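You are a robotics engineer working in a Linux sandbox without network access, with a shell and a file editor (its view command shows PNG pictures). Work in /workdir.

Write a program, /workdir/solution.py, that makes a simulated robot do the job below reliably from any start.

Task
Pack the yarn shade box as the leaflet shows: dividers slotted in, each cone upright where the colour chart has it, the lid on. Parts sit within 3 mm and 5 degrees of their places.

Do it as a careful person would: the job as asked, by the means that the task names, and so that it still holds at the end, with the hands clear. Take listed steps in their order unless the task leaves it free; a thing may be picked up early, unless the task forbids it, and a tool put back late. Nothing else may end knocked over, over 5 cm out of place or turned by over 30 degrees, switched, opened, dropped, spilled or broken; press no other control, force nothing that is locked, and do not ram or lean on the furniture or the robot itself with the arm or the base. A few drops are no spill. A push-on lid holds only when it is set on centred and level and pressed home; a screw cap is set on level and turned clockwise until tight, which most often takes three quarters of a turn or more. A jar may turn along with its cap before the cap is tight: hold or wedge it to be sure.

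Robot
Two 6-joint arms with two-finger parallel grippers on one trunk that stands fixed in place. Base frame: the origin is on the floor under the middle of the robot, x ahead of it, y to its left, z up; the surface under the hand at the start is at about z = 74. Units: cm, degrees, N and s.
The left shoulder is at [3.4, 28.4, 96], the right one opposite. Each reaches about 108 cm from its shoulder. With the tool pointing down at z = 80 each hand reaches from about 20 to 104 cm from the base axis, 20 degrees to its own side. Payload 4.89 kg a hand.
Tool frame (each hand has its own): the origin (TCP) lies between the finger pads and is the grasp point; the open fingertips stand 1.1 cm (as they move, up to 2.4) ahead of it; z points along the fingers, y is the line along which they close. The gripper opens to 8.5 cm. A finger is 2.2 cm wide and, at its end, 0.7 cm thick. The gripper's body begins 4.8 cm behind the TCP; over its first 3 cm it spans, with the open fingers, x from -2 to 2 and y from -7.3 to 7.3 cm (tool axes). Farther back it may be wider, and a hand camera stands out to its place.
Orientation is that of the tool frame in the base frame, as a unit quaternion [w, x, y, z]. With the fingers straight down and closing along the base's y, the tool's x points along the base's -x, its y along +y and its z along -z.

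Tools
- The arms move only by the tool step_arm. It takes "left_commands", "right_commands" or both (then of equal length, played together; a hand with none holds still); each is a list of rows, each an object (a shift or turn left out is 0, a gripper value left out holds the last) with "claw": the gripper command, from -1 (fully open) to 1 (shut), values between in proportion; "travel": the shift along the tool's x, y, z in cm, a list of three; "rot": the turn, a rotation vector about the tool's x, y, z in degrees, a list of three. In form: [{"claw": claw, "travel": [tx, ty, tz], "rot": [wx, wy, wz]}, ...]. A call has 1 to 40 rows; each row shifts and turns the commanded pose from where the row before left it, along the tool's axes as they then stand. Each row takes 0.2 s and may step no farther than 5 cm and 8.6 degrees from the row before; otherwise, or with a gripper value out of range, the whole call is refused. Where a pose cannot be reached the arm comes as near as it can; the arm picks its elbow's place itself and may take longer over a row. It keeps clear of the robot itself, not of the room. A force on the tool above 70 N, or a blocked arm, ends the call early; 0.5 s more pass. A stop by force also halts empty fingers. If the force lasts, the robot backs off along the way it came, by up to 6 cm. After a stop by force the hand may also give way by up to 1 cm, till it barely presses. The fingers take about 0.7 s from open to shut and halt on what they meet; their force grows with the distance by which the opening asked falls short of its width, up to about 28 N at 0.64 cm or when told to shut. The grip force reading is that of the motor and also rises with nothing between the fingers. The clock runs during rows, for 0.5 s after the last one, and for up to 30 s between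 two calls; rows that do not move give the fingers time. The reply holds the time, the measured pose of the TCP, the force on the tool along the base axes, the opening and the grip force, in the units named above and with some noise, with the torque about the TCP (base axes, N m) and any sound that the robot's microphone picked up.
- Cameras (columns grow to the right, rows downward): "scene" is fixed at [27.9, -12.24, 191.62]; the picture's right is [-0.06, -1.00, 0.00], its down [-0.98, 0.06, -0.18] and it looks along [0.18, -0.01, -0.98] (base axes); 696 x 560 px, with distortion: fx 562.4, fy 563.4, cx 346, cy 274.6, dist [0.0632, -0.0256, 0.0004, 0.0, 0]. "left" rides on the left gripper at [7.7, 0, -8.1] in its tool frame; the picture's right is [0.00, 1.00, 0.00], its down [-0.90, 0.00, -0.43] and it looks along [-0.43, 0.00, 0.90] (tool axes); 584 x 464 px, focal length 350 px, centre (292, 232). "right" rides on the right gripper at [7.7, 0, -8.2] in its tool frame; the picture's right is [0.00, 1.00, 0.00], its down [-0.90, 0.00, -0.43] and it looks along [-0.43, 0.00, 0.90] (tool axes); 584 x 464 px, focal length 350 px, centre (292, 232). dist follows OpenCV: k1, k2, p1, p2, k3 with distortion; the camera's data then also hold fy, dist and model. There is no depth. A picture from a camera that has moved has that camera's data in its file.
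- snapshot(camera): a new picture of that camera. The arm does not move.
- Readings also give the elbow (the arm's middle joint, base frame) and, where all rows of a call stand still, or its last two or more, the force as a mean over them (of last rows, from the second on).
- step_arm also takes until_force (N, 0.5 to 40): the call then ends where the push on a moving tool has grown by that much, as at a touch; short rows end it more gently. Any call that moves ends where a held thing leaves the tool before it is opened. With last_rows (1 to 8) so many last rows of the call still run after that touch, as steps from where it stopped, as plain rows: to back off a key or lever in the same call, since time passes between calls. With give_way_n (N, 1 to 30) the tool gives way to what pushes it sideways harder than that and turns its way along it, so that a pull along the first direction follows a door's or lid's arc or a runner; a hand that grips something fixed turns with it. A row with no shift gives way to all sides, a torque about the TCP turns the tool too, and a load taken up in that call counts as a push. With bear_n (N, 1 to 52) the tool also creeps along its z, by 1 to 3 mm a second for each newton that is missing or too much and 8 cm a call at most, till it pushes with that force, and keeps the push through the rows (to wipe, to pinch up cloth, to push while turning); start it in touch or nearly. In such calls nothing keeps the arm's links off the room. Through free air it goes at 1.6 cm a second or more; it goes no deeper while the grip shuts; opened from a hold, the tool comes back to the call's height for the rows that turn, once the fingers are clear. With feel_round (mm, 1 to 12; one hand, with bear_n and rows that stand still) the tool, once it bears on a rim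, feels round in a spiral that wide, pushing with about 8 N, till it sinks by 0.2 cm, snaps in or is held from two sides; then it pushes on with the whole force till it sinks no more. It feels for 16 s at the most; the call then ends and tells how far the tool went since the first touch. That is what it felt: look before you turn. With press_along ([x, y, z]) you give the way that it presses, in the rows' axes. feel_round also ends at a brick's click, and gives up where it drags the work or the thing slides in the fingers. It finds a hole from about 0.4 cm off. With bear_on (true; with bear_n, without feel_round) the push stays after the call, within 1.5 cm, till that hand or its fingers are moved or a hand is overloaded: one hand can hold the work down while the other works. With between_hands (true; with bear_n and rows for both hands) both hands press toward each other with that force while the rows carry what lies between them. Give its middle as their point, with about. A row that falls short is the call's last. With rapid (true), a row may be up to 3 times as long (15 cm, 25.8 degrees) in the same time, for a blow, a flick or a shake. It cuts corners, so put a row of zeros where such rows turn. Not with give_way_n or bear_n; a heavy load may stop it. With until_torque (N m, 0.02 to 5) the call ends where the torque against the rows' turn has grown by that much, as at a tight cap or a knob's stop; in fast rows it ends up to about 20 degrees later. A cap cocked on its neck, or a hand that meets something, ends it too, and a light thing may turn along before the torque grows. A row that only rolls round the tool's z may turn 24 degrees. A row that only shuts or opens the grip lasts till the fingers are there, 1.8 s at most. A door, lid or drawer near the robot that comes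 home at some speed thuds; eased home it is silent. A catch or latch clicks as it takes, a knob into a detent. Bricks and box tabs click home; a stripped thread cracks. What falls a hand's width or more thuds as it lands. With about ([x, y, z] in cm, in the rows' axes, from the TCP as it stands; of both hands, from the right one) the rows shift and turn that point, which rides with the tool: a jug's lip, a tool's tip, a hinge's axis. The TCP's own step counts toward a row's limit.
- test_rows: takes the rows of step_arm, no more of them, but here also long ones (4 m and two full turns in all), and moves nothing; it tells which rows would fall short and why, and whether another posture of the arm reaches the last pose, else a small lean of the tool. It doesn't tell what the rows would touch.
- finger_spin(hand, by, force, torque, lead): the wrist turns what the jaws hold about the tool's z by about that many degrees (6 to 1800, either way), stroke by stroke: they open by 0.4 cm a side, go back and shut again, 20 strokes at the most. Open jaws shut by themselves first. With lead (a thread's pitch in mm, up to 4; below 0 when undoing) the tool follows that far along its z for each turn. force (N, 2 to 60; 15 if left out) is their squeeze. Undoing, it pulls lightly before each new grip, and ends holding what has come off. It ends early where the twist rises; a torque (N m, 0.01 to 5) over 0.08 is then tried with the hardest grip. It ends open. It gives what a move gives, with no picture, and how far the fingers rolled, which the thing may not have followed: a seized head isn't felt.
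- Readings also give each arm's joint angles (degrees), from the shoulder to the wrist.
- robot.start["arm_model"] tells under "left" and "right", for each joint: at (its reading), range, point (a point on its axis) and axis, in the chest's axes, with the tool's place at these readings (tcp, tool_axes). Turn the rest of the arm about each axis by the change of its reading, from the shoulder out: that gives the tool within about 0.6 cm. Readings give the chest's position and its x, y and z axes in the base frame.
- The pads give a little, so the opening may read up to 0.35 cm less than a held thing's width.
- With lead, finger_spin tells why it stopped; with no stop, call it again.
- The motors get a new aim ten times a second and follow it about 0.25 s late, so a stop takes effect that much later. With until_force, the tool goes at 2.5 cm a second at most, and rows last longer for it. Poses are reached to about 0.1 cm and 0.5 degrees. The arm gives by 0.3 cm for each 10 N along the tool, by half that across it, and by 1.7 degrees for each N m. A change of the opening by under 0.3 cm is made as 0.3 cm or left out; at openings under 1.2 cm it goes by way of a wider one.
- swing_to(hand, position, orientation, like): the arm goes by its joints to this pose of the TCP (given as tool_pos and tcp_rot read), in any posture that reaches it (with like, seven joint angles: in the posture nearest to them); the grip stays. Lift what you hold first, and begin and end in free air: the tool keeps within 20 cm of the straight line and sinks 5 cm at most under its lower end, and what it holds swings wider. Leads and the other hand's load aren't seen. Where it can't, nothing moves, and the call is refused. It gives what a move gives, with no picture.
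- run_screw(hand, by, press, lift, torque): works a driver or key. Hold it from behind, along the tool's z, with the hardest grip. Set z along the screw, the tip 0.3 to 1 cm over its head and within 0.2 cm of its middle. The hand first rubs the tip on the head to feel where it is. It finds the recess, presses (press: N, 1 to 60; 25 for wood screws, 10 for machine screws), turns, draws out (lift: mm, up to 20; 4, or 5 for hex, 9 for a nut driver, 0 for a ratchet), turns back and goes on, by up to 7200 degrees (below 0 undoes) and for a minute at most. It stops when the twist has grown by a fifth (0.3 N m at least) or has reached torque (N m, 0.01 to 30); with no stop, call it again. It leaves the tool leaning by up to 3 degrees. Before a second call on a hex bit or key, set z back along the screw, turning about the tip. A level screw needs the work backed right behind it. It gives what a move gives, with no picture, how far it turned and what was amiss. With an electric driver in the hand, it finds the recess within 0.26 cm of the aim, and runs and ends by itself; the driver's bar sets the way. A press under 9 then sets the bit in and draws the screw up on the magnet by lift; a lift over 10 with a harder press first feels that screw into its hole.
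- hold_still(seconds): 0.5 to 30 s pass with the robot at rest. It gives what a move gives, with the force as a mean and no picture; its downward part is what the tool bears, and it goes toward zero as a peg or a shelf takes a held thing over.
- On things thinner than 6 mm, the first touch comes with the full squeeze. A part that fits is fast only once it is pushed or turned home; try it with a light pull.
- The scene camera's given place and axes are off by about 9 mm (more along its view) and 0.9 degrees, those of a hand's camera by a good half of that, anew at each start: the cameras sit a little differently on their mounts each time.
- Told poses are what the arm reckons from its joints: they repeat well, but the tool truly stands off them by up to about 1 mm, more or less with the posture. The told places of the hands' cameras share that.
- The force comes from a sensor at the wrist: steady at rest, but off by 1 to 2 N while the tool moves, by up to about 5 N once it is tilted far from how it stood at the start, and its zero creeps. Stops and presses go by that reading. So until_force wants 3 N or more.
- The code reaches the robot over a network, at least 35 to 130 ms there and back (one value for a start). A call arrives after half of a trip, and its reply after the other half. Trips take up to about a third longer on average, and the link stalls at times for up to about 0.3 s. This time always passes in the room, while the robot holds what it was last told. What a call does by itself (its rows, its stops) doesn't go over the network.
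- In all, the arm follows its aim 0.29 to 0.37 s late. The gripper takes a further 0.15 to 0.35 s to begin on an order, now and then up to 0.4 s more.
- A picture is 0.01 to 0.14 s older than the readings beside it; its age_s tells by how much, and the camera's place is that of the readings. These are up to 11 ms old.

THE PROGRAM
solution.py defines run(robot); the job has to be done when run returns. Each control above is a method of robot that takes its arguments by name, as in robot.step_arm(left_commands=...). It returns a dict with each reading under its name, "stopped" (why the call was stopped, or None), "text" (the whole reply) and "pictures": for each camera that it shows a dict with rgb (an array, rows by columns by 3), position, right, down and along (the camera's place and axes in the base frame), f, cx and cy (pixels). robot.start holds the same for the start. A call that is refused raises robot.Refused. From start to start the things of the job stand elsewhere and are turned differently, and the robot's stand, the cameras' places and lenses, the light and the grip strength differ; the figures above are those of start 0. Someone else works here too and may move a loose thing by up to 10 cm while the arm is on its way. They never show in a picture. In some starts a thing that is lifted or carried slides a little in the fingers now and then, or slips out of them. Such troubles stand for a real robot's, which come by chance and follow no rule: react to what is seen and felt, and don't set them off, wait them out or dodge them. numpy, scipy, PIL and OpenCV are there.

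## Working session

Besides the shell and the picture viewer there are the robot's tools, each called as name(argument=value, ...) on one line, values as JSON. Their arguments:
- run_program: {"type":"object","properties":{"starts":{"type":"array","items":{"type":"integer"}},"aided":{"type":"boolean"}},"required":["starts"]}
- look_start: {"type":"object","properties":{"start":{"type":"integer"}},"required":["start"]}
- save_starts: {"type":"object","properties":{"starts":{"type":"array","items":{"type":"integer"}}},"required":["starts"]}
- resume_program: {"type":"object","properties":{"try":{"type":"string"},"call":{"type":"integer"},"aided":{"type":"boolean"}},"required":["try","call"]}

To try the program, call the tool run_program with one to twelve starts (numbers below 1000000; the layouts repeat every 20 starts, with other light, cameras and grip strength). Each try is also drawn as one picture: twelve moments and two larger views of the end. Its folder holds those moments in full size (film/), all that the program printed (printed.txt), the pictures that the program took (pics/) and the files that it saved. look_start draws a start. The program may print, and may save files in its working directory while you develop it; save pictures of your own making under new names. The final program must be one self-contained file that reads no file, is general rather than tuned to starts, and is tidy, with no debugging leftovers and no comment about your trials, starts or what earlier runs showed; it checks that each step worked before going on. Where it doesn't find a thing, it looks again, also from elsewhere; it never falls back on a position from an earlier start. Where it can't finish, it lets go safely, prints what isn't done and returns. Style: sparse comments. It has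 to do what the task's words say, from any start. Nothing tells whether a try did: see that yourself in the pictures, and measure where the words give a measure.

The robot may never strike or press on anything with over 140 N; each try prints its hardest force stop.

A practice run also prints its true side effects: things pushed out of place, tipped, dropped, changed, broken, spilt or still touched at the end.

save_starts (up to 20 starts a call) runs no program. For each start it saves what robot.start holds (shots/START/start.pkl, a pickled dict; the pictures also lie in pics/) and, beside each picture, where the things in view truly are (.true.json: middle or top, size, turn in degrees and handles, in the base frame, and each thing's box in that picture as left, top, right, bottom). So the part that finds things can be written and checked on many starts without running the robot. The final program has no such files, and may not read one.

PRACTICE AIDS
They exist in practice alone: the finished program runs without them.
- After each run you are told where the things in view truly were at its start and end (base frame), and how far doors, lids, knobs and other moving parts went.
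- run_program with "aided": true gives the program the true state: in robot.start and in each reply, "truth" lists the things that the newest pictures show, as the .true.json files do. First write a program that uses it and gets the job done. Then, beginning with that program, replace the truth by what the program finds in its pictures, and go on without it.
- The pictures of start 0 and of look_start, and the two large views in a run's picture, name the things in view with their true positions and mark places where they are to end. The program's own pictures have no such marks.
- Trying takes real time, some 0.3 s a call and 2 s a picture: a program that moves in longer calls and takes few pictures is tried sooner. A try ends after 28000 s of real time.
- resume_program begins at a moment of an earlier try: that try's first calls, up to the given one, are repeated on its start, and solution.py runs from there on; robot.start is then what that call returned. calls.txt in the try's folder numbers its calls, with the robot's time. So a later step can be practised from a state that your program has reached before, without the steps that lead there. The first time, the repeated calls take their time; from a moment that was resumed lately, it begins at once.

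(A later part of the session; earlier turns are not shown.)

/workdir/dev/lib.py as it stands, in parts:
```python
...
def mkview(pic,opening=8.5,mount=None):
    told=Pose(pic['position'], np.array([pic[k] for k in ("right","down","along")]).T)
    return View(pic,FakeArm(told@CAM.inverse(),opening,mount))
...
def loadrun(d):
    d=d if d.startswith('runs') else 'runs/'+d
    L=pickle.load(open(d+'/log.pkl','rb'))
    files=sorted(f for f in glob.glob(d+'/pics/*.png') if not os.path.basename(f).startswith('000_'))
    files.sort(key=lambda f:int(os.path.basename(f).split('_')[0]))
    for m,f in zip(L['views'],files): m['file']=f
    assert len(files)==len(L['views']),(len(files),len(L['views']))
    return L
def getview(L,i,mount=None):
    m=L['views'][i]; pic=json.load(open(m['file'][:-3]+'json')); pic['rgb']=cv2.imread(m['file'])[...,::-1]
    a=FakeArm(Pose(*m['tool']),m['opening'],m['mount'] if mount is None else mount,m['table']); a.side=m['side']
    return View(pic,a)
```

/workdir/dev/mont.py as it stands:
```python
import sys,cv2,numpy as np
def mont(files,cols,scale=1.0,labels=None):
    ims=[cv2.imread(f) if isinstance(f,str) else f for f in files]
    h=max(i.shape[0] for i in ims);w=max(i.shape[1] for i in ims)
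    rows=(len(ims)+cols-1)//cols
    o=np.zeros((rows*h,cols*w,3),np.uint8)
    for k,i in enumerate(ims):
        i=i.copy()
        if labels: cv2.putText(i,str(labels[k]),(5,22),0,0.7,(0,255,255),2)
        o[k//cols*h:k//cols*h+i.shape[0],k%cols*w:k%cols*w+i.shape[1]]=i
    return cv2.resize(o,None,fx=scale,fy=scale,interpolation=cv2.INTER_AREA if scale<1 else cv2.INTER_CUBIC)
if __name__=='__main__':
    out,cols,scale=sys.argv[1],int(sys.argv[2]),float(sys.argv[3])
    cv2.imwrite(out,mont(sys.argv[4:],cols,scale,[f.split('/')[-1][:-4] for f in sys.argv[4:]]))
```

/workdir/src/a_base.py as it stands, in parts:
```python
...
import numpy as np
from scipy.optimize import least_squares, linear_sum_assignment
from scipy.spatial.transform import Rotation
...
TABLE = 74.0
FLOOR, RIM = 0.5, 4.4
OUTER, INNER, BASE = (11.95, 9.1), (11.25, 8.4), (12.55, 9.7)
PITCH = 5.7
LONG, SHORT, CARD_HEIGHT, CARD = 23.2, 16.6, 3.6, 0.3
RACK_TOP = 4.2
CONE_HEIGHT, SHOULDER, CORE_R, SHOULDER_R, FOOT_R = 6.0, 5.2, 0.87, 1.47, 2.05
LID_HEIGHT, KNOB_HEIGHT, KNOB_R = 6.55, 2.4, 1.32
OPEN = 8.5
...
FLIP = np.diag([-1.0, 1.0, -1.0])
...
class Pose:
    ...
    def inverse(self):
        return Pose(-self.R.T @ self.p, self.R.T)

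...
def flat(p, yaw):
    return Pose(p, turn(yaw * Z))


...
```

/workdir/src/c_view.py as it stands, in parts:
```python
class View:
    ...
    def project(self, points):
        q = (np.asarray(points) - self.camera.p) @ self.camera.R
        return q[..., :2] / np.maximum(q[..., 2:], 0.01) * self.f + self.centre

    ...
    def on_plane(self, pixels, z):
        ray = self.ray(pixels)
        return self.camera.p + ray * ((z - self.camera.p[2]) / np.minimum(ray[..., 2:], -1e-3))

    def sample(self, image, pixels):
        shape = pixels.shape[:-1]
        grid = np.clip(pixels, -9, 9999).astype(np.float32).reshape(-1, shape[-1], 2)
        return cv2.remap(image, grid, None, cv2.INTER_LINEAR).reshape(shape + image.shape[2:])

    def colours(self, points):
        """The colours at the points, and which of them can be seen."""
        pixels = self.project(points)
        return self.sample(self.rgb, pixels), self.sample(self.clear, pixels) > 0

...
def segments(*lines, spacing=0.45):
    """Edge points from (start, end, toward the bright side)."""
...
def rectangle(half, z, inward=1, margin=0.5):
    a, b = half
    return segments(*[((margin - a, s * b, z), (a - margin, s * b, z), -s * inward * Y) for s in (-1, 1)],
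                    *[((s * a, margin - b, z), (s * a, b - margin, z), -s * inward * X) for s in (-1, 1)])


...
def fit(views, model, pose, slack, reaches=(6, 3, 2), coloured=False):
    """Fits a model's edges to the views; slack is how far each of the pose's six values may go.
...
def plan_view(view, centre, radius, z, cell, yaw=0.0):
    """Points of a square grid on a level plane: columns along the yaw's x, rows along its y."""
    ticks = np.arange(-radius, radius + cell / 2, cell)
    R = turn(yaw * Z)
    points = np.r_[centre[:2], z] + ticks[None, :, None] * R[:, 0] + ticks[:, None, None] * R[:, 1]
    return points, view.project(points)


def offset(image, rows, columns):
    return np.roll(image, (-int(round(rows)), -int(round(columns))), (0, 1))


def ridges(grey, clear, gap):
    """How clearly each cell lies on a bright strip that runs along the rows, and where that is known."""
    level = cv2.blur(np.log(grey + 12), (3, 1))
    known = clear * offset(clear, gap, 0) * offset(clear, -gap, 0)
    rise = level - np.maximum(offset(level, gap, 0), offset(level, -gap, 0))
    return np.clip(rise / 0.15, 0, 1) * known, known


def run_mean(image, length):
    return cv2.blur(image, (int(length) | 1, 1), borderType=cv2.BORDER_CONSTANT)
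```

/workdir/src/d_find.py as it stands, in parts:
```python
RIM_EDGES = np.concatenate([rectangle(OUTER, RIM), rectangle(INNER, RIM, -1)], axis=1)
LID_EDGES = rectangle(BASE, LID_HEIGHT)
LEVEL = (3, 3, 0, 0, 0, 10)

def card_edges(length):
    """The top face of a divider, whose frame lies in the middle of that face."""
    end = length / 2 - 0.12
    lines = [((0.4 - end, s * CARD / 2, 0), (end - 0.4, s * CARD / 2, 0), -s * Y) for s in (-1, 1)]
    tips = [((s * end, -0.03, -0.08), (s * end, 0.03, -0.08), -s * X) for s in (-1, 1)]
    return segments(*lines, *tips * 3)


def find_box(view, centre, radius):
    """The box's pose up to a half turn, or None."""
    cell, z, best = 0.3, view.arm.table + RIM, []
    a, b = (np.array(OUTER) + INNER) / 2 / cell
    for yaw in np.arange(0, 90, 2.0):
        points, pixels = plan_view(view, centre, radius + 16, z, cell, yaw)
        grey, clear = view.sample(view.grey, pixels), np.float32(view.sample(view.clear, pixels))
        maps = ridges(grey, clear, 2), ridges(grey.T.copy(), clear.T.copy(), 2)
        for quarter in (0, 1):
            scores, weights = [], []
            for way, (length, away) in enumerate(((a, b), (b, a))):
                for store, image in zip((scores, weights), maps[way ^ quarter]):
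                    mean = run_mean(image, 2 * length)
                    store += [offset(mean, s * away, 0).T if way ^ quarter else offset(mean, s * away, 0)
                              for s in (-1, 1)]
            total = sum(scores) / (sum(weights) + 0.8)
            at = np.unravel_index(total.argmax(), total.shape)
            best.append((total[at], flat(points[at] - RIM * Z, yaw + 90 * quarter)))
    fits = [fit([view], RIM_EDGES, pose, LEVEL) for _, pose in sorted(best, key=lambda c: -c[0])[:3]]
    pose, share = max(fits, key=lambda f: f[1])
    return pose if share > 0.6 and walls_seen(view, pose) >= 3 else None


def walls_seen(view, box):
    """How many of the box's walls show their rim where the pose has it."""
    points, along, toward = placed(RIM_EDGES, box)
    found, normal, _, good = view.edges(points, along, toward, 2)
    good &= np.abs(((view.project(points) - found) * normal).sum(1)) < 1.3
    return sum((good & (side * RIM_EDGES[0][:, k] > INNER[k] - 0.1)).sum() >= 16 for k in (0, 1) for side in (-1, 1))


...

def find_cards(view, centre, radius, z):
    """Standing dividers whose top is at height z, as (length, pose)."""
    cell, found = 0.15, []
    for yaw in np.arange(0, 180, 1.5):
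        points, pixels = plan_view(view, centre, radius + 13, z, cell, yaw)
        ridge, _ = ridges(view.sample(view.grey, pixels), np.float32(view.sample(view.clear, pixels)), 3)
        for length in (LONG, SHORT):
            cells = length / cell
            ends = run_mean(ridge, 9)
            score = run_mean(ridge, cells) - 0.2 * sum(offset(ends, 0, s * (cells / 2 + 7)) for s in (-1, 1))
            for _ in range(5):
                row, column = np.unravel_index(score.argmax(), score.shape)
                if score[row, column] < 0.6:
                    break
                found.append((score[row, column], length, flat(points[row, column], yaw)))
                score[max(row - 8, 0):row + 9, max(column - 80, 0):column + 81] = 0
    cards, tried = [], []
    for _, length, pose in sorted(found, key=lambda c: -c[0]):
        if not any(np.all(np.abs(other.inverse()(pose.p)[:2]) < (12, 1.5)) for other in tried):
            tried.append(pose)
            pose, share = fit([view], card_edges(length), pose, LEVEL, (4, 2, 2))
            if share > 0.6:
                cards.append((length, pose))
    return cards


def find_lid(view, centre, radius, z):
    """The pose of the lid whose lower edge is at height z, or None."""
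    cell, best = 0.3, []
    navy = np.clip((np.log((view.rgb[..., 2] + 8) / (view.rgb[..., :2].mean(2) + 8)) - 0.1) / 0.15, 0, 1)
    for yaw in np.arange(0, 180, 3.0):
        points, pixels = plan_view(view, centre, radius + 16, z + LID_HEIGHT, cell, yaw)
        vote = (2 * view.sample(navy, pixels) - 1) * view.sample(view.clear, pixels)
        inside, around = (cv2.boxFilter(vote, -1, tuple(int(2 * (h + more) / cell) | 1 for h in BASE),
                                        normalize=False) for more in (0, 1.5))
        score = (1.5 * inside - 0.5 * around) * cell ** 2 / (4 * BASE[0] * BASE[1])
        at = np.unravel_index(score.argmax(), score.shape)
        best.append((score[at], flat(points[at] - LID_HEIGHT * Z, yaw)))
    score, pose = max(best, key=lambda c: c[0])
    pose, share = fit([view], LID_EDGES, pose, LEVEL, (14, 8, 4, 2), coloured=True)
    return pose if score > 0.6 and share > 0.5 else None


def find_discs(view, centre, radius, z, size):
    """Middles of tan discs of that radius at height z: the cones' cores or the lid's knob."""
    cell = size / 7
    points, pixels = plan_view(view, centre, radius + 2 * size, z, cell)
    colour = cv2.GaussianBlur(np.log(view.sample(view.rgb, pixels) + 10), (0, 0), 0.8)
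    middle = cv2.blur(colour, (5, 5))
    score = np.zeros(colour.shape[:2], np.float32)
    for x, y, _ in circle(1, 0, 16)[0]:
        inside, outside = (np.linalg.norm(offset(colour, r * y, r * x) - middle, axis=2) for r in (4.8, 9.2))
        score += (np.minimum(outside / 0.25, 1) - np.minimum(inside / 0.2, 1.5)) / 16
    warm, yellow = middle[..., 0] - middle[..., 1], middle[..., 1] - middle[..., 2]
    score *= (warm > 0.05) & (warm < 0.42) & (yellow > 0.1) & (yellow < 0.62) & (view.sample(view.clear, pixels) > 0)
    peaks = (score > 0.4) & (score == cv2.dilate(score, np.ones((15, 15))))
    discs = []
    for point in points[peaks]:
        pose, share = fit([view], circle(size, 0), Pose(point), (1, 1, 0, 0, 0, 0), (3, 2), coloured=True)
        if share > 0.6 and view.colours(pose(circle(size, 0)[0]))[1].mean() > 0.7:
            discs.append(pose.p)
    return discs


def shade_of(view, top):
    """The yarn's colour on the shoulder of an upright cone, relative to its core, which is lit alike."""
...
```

```bash
cd /workdir; python3 - <<'E'
s=open('src/a_base.py').read()
s=s.replace("FLOOR, RIM = 0.5, 4.4","FLOOR, RIM = 0.8, 4.4").replace("OUTER, INNER, BASE = (11.95, 9.1), (11.25, 8.4), (12.55, 9.7)","OUTER, INNER, BASE, LID = (11.95, 9.1), (11.25, 8.4), (12.55, 9.7), (12.4, 9.55)")
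s=s.replace("6.0, 5.2, 0.87, 1.47, 2.05","6.0, 5.15, 0.86, 1.45, 2.05").replace("6.55, 2.4, 1.32","6.55, 2.4, 1.3")
open('src/a_base.py','w').write(s)
s=open('src/d_find.py').read()
s=s.replace("rectangle(BASE, LID_HEIGHT)","rectangle(LID, LID_HEIGHT)").replace("for h in BASE)","for h in LID)").replace("4 * BASE[0] * BASE[1]","4 * LID[0] * LID[1]")
i=s.index('def card_edges');j=s.index('def find_box')
s=s[:i]+'''def card_edges(length):
    """The top face of a divider, whose frame lies in the middle of that face."""
    end = length / 2 - 0.5
    return segments(*[((-end, s * CARD / 2, 0), (end, s * CARD / 2, 0), -s * Y) for s in (-1, 1)])


def card_shift(view, card, length, search=1.5):
    """How far along itself a divider lies off the pose, by its ends and notches; None if they don't show."""
    marks = [(0.12 - length / 2, 1), (length / 2 - 0.12, -1)]
    if length == LONG:
        marks += [(n * PITCH + s * 0.32, s) for n in (-1, 0, 1) for s in (-1, 1)]
    step = 0.04
    along = np.arange(-length / 2 - search - 1, length / 2 + search + 1, step)
    pixels = view.project(card(along[None, :, None] * X + np.array([-0.06, 0, 0.06])[:, None, None] * Y))
    level = np.log(view.sample(view.grey, pixels).mean(0) + 12)
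    slope = np.gradient(gaussian_filter1d(level, 2.5)) / step
    slope *= minimum_filter1d(view.sample(view.clear, pixels).min(0), 13)
    shifts = np.arange(-search, search, step)
    curves = np.array([sign * np.interp(at + shifts, along, slope) for at, sign in marks])
    best = np.clip(curves, -1, 1.5).sum(0).argmax()
    near = np.abs(shifts - shifts[best]) < 0.25
    weights = [np.maximum(c[near] - c[near].max() / 2, 0) for c in curves if c[near].max() > 0.3]
    if len(weights) < (2 if length == LONG else 1):
        return None
    return float(np.mean([w @ shifts[near] / w.sum() for w in weights]))


def fit_card(view, card, length):
    """Refines the pose of a standing divider; None if it is not there."""
    card, share = fit([view], card_edges(length), card, (0, 3, 0, 0, 0, 5), (5, 3, 2))
    shift = card_shift(view, card, length)
    return card @ Pose(shift * X) if share > 0.5 and shift is not None else None


'''+s[j:]
s=s.replace('''    fits = [fit([view], RIM_EDGES, pose, LEVEL) for''','''    slack = (3, 3, 0.2, 0.2, 0.2, 10) if view.arm.mount.any() else (3, 3, 1, 1, 1, 10)
    fits = [fit([view], RIM_EDGES, pose, slack) for''')
s=s.replace('''    return pose if share > 0.6 and walls_seen(view, pose) >= 3 else None
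''','''    return level(pose, view.arm.table) if share > 0.6 and walls_seen(view, pose) >= 3 else None


def level(box, table):
    return flat(np.r_[box(RIM * Z)[:2], table], box.yaw)
''')
s=s.replace("level = np.log(view.sample(view.grey, pixels).mean(0) + 12)","light = np.log(view.sample(view.grey, pixels).mean(0) + 12)").replace("gaussian_filter1d(level,","gaussian_filter1d(light,")
i=s.index('def find_cards');j=s.index('def find_lid')
s=s[:i]+'''def find_cards(view, centre, radius):
    """The dividers that stand in the rack, as (length, pose)."""
    cell, found = 0.15, []
    for yaw in np.arange(0, 180, 1.5):
        points, pixels = plan_view(view, centre, radius + 12, view.arm.table + RACK_TOP, cell, yaw)
        ridge, known = ridges(view.sample(view.grey, pixels), np.float32(view.sample(view.clear, pixels)), 3)
        for length in (LONG, SHORT):
            score = length * run_mean(ridge - 0.5 * known, length / cell)
            for _ in range(6):
                row, column = np.unravel_index(score.argmax(), score.shape)
                if score[row, column] < 0.27 * length:
                    break
                found.append((score[row, column], length, flat(points[row, column], yaw)))
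                score[max(row - 8, 0):row + 9, max(column - 80, 0):column + 81] = 0
    cards, tried = [], []
    for _, length, pose in sorted(found, key=lambda c: -c[0]):
        if not any(np.all(np.abs(other.inverse()(pose.p)[:2]) < (12, 1.5)) for other in tried):
            tried.append(pose)
            pose = fit_card(view, pose, length)
            if pose and view.colours(pose([length / 2 * X, -length / 2 * X]))[1].all():
                cards.append((length, pose))
    return cards


'''+s[j:]
s=s.replace("    peaks = (score > 0.4) & (score == cv2.dilate(score, np.ones((15, 15))))\n","    peaks = (score > 0.4) & (score == cv2.dilate(score, np.ones((15, 15), np.uint8)))\n")
open('src/d_find.py','w').write(s)
s=open('src/c_view.py').read()
s=s.replace('''    level = cv2.blur(np.log(grey + 12), (3, 1))''','''    light = cv2.blur(np.log(grey + 12), (3, 1))''').replace("rise = level - np.maximum(offset(level, gap, 0), offset(level, -gap, 0))","rise = light - np.maximum(offset(light, gap, 0), offset(light, -gap, 0))")
open('src/c_view.py','w').write(s)
s=open('src/a_base.py').read()
s=s.replace("from scipy.optimize","from scipy.ndimage import gaussian_filter1d, minimum_filter1d\nfrom scipy.optimize")
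open('src/a_base.py','w').write(s)
E
cat > dev/t3.py <<'E'
from lib import *
L=loadrun('005_start0')
m=[ 0.348,-0.24,0.455,-0.3,-0.03,-0.2]
for i in (5,6,13):
    v=getview(L,i,m); print(i,[(n,c.p.round(2).tolist(),round(c.yaw,2)) for n,c in find_cards(v,np.array([45,-35]),12)])
v=getview(L,7,m); c=fit_card(v,flat((44.8,-34.6,78.2),89),LONG); print(c.p)
for i in (8,9,10,11):
    v=getview(L,i,m); print(card_shift(v,v.tool@Pose((0,0.05,.55),FLIP),LONG))
for r in ('005_start1','005_start2'):
    L=loadrun(r)
    for i in (0,1,2):
        v=getview(L,i); b=find_box(v,v.on_plane(v.centre,78),26); print(b and (b.p,b.yaw))
S=[[] for i in range(12)]; miss=0;tot=0
for s in range(20):
    st=pickle.load(open(f'shots/{s}/start.pkl','rb'))
    T=np.array([t['centre'] for t in json.load(open(f'shots/{s}/pics/000_scene.true.json'))['things'] if 'cone' in t['name']])+3*Z
    v=mkview(st['pictures']['left']); ds=find_discs(v,v.on_plane(v.centre,80),28,80,CORE_R)
    vis=v.colours(T)[1]; hit=np.zeros(10,bool); ex=[]
    for p in ds:
        d=np.linalg.norm(T-p,axis=1); sh=shade_of(v,p)
        if d.min()<2: 
            hit[d.argmin()]=1
            if sh is not None: S[d.argmin()].append(sh)
        else:
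            ex.append(sh)
            if sh is not None: S[10+(sh.mean()>-.3)].append(sh)
    print(s,len(ds),'missed',np.where(vis&~hit)[0],'extra',[None if e is None else e.round(1).tolist() for e in ex])
for k in range(12): print(k,len(S[k]),np.median(S[k],0).round(2),np.std(S[k],0).round(2))
E
python3 dev/t3.py
```

```text
5 [(23.2, [47.79, -34.69, 78.22], 88.88), (23.2, [44.79, -34.64, 78.22], 88.9), (16.6, [41.79, -34.57, 78.22], 88.89), (16.6, [38.79, -34.52, 78.22], 88.9), (16.6, [53.99, -16.42, 78.22], 157.78)]
6 [(23.2, [47.81, -34.71, 78.22], 88.9), (23.2, [44.8, -34.67, 78.22], 88.88), (16.6, [38.81, -34.54, 78.22], 88.9), (16.6, [35.81, -34.48, 78.22], 88.94), (16.6, [41.82, -34.63, 78.22], 88.89)]
13 [(23.2, [47.79, -34.71, 78.22], 88.76), (16.6, [35.81, -34.44, 78.22], 88.75), (16.6, [38.8, -34.55, 78.22], 88.73), (16.6, [41.79, -34.59, 78.22], 88.8)]
[ 44.839 -34.621  78.2  ]
-0.24090835551114176
-0.36725746166481654
-0.3402417071019273
0.06542451983468014
(array([67.806,  5.517, 74.   ]), 92.95943257088393)
(array([67.871,  5.412, 74.   ]), 93.16505383354715)
(array([67.757,  5.553, 74.   ]), 92.97371011035628)
(array([ 55.617, -10.713,  74.   ]), 171.12718639226821)
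(array([ 55.37 , -10.839,  74.   ]), 171.09897325778425)
(array([ 55.71 , -10.612,  74.   ]), 171.02191400300077)
0 8 missed [] extra [[0.10000000149011612, 0.30000001192092896, 0.5], [-1.2000000476837158, -1.100000023841858, -0.800000011920929]]
1 6 missed [2 6] extra []
2 6 missed [2] extra [[-1.2000000476837158, -1.100000023841858, -0.800000011920929], [-0.30000001192092896, -0.30000001192092896, -0.30000001192092896]]
3 8 missed [] extra [[-1.2999999523162842, -1.100000023841858, -0.8999999761581421]]
4 11 missed [] extra [[-1.2999999523162842, -1.100000023841858, -0.800000011920929], [0.10000000149011612, 0.20000000298023224, 0.4000000059604645], [-0.20000000298023224, 0.20000000298023224, 0.30000001192092896]]
5 6 missed [] extra [[-1.2000000476837158, -1.100000023841858, -0.800000011920929]]
6 6 missed [3] extra [[-1.2000000476837158, -1.100000023841858, -0.800000011920929]]
7 12 missed [] extra [[-0.10000000149011612, -0.10000000149011612, -0.10000000149011612], [-1.2999999523162842, -1.100000023841858, -0.8999999761581421], [-0.10000000149011612, -0.699999988079071, -0.6000000238418579], [0.20000000298023224, 0.20000000298023224, 0.20000000298023224], [-0.20000000298023224, 0.20000000298023224, 0.30000001192092896]]
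8 12 missed [] extra [[-1.2999999523162842, -1.100000023841858, -0.8999999761581421], [0.4000000059604645, 1.0, 1.0], [0.20000000298023224, 0.699999988079071, 0.8999999761581421]]
9 5 missed [4 6] extra [[-1.2000000476837158, -1.100000023841858, -0.8999999761581421]]
10 10 missed [] extra [[-1.2999999523162842, -1.2000000476837158, -0.8999999761581421]]
11 8 missed [] extra [[0.10000000149011612, 0.20000000298023224, 0.5]]
12 8 missed [] extra [[0.10000000149011612, 0.20000000298023224, 0.5], [-1.2000000476837158, -1.100000023841858, -0.800000011920929]]
13 6 missed [] extra [[0.10000000149011612, 0.30000001192092896, 0.5], [-0.30000001192092896, 0.10000000149011612, 0.30000001192092896]]
14 6 missed [] extra [[-1.2999999523162842, -1.2000000476837158, -0.8999999761581421]]
15 9 missed [1] extra [[0.10000000149011612, 0.20000000298023224, 0.5], [-1.2000000476837158, -1.100000023841858, -0.800000011920929], [-0.800000011920929, -0.800000011920929, -0.6000000238418579]]
16 8 missed [] extra [[0.10000000149011612, 0.20000000298023224, 0.4000000059604645]]
17 7 missed [6] extra [[-1.2000000476837158, -1.0, -0.800000011920929]]
18 7 missed [3 7] extra [[-1.2999999523162842, -1.100000023841858, -0.8999999761581421]]
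19 7 missed [6] extra [[-1.2000000476837158, -1.100000023841858, -0.800000011920929]]
0 15 [-0.19 -1.09 -0.8 ] [0.04 0.06 0.05]
1 12 [ 0.06 -0.44 -0.94] [0.05 0.05 0.06]
2 15 [ 0.05  0.03 -0.93] [0.02 0.03 0.08]
3 12 [-0.96 -0.22 -0.69] [0.03 0.03 0.03]
4 13 [-1.3 -0.2  0.1] [0.06 0.03 0.03]
5 9 [-1.19 -0.76  0.14] [0.03 0.03 0.02]
6 10 [-0.62 -0.92  0.04] [0.02 0.03 0.02]
7 10 [ 0.08 -0.18  0.25] [0.04 0.04 0.04]
8 11 [-0.67 -0.85 -0.84] [0.03 0.04 0.05]
9 16 [-0.4  -0.25  0.04] [0.03 0.02 0.02]
10 19 [-1.23 -1.1  -0.82] [0.34 0.21 0.14]
11 14 [0.08 0.22 0.45] [0.18 0.24 0.26]
```

```bash
cd /workdir && ls -la . src dev runs && cat build.sh && cat src/a_base.py src/b_arm.py
```

```text
.:
total 72
drwxr-xr-x  8 agent agent  4096 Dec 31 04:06 .
drwxr-xr-x 22 root  root   4096 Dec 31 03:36 ..
-rwxr-xr-x  1 agent agent   188 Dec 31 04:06 build.sh
drwxr-xr-x  2 agent agent  4096 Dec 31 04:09 dev
drwxr-xr-x  2 agent agent  4096 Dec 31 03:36 pics
drwxr-xr-x  8 agent agent  4096 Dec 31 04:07 runs
drwxr-xr-x 22 agent agent  4096 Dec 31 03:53 shots
-rw-r--r--  1 agent agent 33083 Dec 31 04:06 solution.py
drwxr-xr-x  2 agent agent  4096 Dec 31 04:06 src
drwxr-xr-x  3 agent agent  4096 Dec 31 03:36 start0

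dev:
total 15728
drwxr-xr-x 2 agent agent    4096 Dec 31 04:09 .
drwxr-xr-x 8 agent agent    4096 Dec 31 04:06 ..
-rw-r--r-- 1 agent agent  321932 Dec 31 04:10 a.png
-rw-r--r-- 1 agent agent 3501307 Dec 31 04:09 b.png
-rw-r--r-- 1 agent agent     240 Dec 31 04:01 cal0.npy
-rw-r--r-- 1 agent agent    2511 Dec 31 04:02 dims.py
-rw-r--r-- 1 agent agent    3155 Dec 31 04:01 geo.py
-rw-r--r-- 1 agent agent    1789 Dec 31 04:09 lib.py
-rw-r--r-- 1 agent agent 4218977 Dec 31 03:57 m0.png
-rw-r--r-- 1 agent agent 4621255 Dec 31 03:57 m1.png
-rw-r--r-- 1 agent agent 3383980 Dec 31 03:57 m2.png
-rw-r--r-- 1 agent agent     777 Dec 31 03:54 mont.py
-rw-r--r-- 1 agent agent     429 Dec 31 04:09 show.py
-rw-r--r-- 1 agent agent    1044 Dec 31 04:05 t1.py
-rw-r--r-- 1 agent agent     393 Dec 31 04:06 t2.py
-rw-r--r-- 1 agent agent    1449 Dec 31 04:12 t3.py

runs:
total 32
drwxr-xr-x 8 agent agent 4096 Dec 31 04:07 .
drwxr-xr-x 8 agent agent 4096 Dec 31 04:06 ..
drwxr-xr-x 3 agent agent 4096 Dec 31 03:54 002_start1
drwxr-xr-x 4 agent agent 4096 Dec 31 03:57 003_start0
drwxr-xr-x 4 agent agent 4096 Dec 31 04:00 004_start0
drwxr-xr-x 4 agent agent 4096 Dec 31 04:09 005_start0
drwxr-xr-x 4 agent agent 4096 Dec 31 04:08 005_start1
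drwxr-xr-x 4 agent agent 4096 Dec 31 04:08 005_start2

src:
total 52
drwxr-xr-x 2 agent agent 4096 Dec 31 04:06 .
drwxr-xr-x 8 agent agent 4096 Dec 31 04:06 ..
-rw-r--r-- 1 agent agent 2737 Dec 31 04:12 a_base.py
-rw-r--r-- 1 agent agent 7261 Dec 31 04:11 b_arm.py
-rw-r--r-- 1 agent agent 7233 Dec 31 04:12 c_view.py
-rw-r--r-- 1 agent agent 9601 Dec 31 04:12 d_find.py
-rw-r--r-- 1 agent agent 6736 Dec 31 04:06 e_job.py
-rw-r--r-- 1 agent agent 1422 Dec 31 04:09 z_debug.py
#!/bin/bash
cd /workdir
if [ "$1" = final ]; then cat src/[a-y]_*.py > solution.py; else cat src/[a-z]_*.py > solution.py; fi
python3 -c "import ast;ast.parse(open('solution.py').read())"
"""Pack the yarn shade box: long dividers, short dividers, the cones row by row, the lid."""
import cv2
import numpy as np
from scipy.ndimage import gaussian_filter1d, minimum_filter1d
from scipy.optimize import least_squares, linear_sum_assignment
from scipy.spatial.transform import Rotation

# Sizes in cm. Heights are above the table. The box's label is on its -y wall.
TABLE = 74.0
FLOOR, RIM = 0.8, 4.4
OUTER, INNER, BASE, LID = (11.95, 9.1), (11.25, 8.4), (12.55, 9.7), (12.4, 9.55)
PITCH = 5.7
LONG, SHORT, CARD_HEIGHT, CARD = 23.2, 16.6, 3.6, 0.3
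RACK_TOP = 4.2
CONE_HEIGHT, SHOULDER, CORE_R, SHOULDER_R, FOOT_R = 6.0, 5.15, 0.86, 1.45, 2.05
LID_HEIGHT, KNOB_HEIGHT, KNOB_R = 6.55, 2.4, 1.3
OPEN = 8.5

X, Y, Z = np.eye(3)
FLIP = np.diag([-1.0, 1.0, -1.0])
CAMERA_PLACE = np.array([7.7, 0.0, -8.2])
CAMERA_AXES = np.array([[0, -0.9028, -0.43], [1, 0, 0], [0, -0.43, 0.9028]])


class Failure(Exception):
    """A step that cannot be finished."""


def wrap(angle, period=360.0):
    return (angle + period / 2) % period - period / 2


def unit(v):
    return v / np.maximum(np.linalg.norm(v, axis=-1, keepdims=True), 1e-9)


def turn(vector):
    return Rotation.from_rotvec(np.radians(vector)).as_matrix()


def turn_of(matrix):
    return np.degrees(Rotation.from_matrix(matrix).as_rotvec())


def bearing(v):
    return float(np.degrees(np.arctan2(v[1], v[0])))


class Pose:
    def __init__(self, p=(0, 0, 0), R=None):
        self.p = np.array(p, float)
        self.R = np.eye(3) if R is None else np.array(R, float)

    def __matmul__(self, other):
        return Pose(self(other.p), self.R @ other.R)

    def __call__(self, points):
        return np.asarray(points) @ self.R.T + self.p

    def inverse(self):
        return Pose(-self.R.T @ self.p, self.R.T)

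    def shifted(self, by):
        return Pose(self.p + by, self.R)

    def raised(self, by):
        return self.shifted(by * Z)

    def at_height(self, z):
        return self.raised(z - self.p[2])

    def nudged(self, step):
        """Shifted by step[:3] and turned by step[3:] in its own axes."""
        return self @ Pose(step[:3], turn(step[3:]))

    @property
    def yaw(self):
        return bearing(self.R[:, 0])


def flat(p, yaw):
    return Pose(p, turn(yaw * Z))


def tool_axes(yaw, tilt=0.0, roll=0.0):
    """Fingers down. They lean away from the camera's side when tilt is negative."""
    return Rotation.from_euler("ZYX", [yaw, tilt, roll], degrees=True).as_matrix() @ FLIP


def tool_angles(R):
    return Rotation.from_matrix(R @ FLIP).as_euler("ZYX", degrees=True)


def fingertip(opening):
    """How far the fingertips stand ahead of the TCP."""
    return 1.1 + 5.7 * (np.sqrt(1 - (opening / 11.4 - 0.103) ** 2) - 0.767)


class Arm:
    """One arm with its gripper and its camera."""

    def __init__(self, robot, side):
        self.robot, self.side = robot, side
        self.sign = 1 if side == "left" else -1
        self.reading = robot.start
        model = robot.start["arm_model"][side]
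        used = [i for i, axis in enumerate(model["axis"]) if np.any(axis)]
        chest = np.array(robot.start["chest position"])
        self.points = np.array(model["point"])[used] + chest
        self.axes = unit(np.array(model["axis"])[used])
        self.home = np.array(model["at"])[used]
        self.ranges = np.array(model["range"])[used]
        self.home_pose = Pose(model["tcp"] + chest, np.array(model["tool_axes"]).T)
        self.aim = self.pose
        self.mount = np.zeros(6)
        self.table = TABLE

    @property
    def pose(self):
        w, *xyz = self.reading[self.side + "_tcp_rot"]
        return Pose(self.reading[self.side + "_tool_pos"], Rotation.from_quat([*xyz, w]).as_matrix())

    @property
    def opening(self):
        return self.reading[self.side + "_grip_width"]

    @property
    def wrench(self):
        return np.r_[self.reading[self.side + "_force"], self.reading[self.side + "_moment"]]

    def heading(self, p):
        """The direction of the arm's plane when its tool is at p."""
        d = p[:2] - self.points[0, :2]
        return bearing(d) + self.sign * np.degrees(np.arcsin(min(13.0 / np.linalg.norm(d), 1)))

    def angles(self, pose):
        yaw, tilt, roll = tool_angles(pose.R)
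        heading = self.heading(pose.p)
        return np.array([heading + wrap(yaw - heading), tilt, roll])

    def forward(self, joints):
        frame, points, axes = Pose(), [], []
        for point, axis, angle in zip(self.points, self.axes, joints - self.home):
            points.append(frame(point))
            axes.append(frame.R @ axis)
            R = turn(axis * angle)
            frame = frame @ Pose(point - R @ point, R)
        return frame @ self.home_pose, np.array(points), np.array(axes)

    def solve(self, pose):
        """Joint angles for a pose, or None."""
        joints = self.home.copy()
        pan = self.heading(pose.p) - self.heading(self.home_pose.p)
        joints[0] += pan * self.axes[0, 2]
        joints[5] += (self.angles(pose)[0] - self.angles(self.home_pose)[0] - pan) * self.axes[5, 2]
        for _ in range(30):
            now, points, axes = self.forward(joints)
            error = np.r_[pose.p - now.p, 20 * np.radians(turn_of(pose.R @ now.R.T))]
            if np.linalg.norm(error) < 0.05:
                return joints
            J = np.c_[np.cross(axes, now.p - points), 20 * axes].T
            step = np.degrees(np.linalg.solve(J.T @ J + np.eye(6), J.T @ error))
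            joints += step * min(1, 25 / np.abs(step).max())
        return None

    def reaches(self, *poses):
        for pose in poses:
            joints = self.solve(pose)
            if joints is None or not 22 < joints[2] < 156 or abs(joints[4] - 90) > 65:
                return False
            if np.any(joints < self.ranges[:, 0] + 6) or np.any(joints > self.ranges[:, 1] - 6):
                return False
        return True

    def send(self, rows, **options):
        self.reading = self.robot.step_arm(**{self.side + "_commands": rows}, **options)
        return self.reading["stopped"]

    def path(self, start, end, speed):
        a, b = self.angles(start), self.angles(end)
        length = max(np.linalg.norm(end.p - start.p) / speed, np.linalg.norm(b - a) / 7.5, 1e-3)
        steps = np.ones(int(np.ceil(length)))
        if speed > 1 and len(steps) > 1:
            steps = np.r_[0.3, 0.7, steps[1:], 0.6, 0.2]
        return [Pose(start.p + t * (end.p - start.p), tool_axes(*(a + t * (b - a))))
                for t in np.cumsum(steps) / steps.sum()]

    def follow(self, poses, opening=None, rest=0, **options):
        """Runs through the poses and returns why it stopped early, or None."""
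        poses = poses + poses[-1:] * rest
        for first in range(0, len(poses), 40):
            rows = []
            for pose in poses[first:first + 40]:
                step = self.aim.inverse() @ pose
                rows.append({"travel": step.p.tolist(), "rot": turn_of(step.R).tolist()})
                self.aim = pose
            if opening is not None:
                rows[0]["claw"] = 1 - 2 * opening / OPEN
            stopped = self.send(rows, **options)
            miss = self.aim.inverse() @ self.pose
            if stopped or np.linalg.norm(miss.p) > 0.5 or np.linalg.norm(turn_of(miss.R)) > 1.5:
                self.aim = self.pose
            if stopped:
                return stopped
        return None

    def move(self, *goals, speed=4.5, **options):
        poses = [self.aim]
        for goal in goals:
            poses += self.path(poses[-1], goal, speed)
        return self.follow(poses[1:], **options)

    def feel(self, goal, force=5.0, speed=0.5, **options):
        """A slow move that ends at a touch."""
        return self.move(goal, speed=speed, until_force=force, **options)

    def settle(self, goal, within=0.03, degrees=0.13, tries=4):
        """Reaches a pose exactly. Tiny steps are ignored by the arm, so each trim comes from above."""
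        for _ in range(tries):
            stopped = self.follow(self.path(self.aim, goal.raised(0.3), 1.0) + [goal], rest=1)
            if stopped:
                return stopped
            now = self.aim = self.pose
            if np.linalg.norm((now.p - goal.p)[:2]) < within \
                    and np.linalg.norm(turn_of(now.R.T @ goal.R)) < degrees:
                break
        return None

    def grip(self, opening):
        self.send([{"claw": 1 - 2 * opening / OPEN}, {}])
        return self.opening

    def look(self):
        return View(self.robot.snapshot(camera=self.side)["pictures"][self.side], self)

    def vantage(self, target, distance, yaw, tilt):
        """A reachable pose that puts the target just above the middle of the picture."""
        for lean in np.arange(tilt, -35, -6.0):
            R = tool_axes(yaw, lean)
            pose = Pose(target - R @ (CAMERA_PLACE + distance * np.array([-0.28, 0, 0.96])), R)
            if self.reaches(pose):
                return pose
        return None

    def travel(self, goal, height=0.0, **options):
        """Goes up, across and down, with the TCP at least that high on the way across."""
        goals = [self.aim.at_height(height)] if self.aim.p[2] < height - 0.5 else []
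        if goal.p[2] < height - 0.5:
            goals.append(goal.at_height(height))
        return self.move(*goals, goal, **options)

    def inspect(self, target, distance, yaw=None, tilt=16.0):
        """A picture of the target, or None if the arm cannot get there."""
        pose = self.vantage(target, distance, self.heading(target) if yaw is None else yaw, tilt)
        if pose is None:
            return None
        self.travel(pose, min(pose.p[2], self.table + 20), rest=1)
        return self.look()

    def park(self):
        p = self.points[0] * [1, 1, 0] + [38, 5 * self.sign, self.table + 31]
        if np.linalg.norm(self.aim.p - p) > 1:
            self.travel(Pose(p, tool_axes(self.heading(p))), self.table + 20)
```

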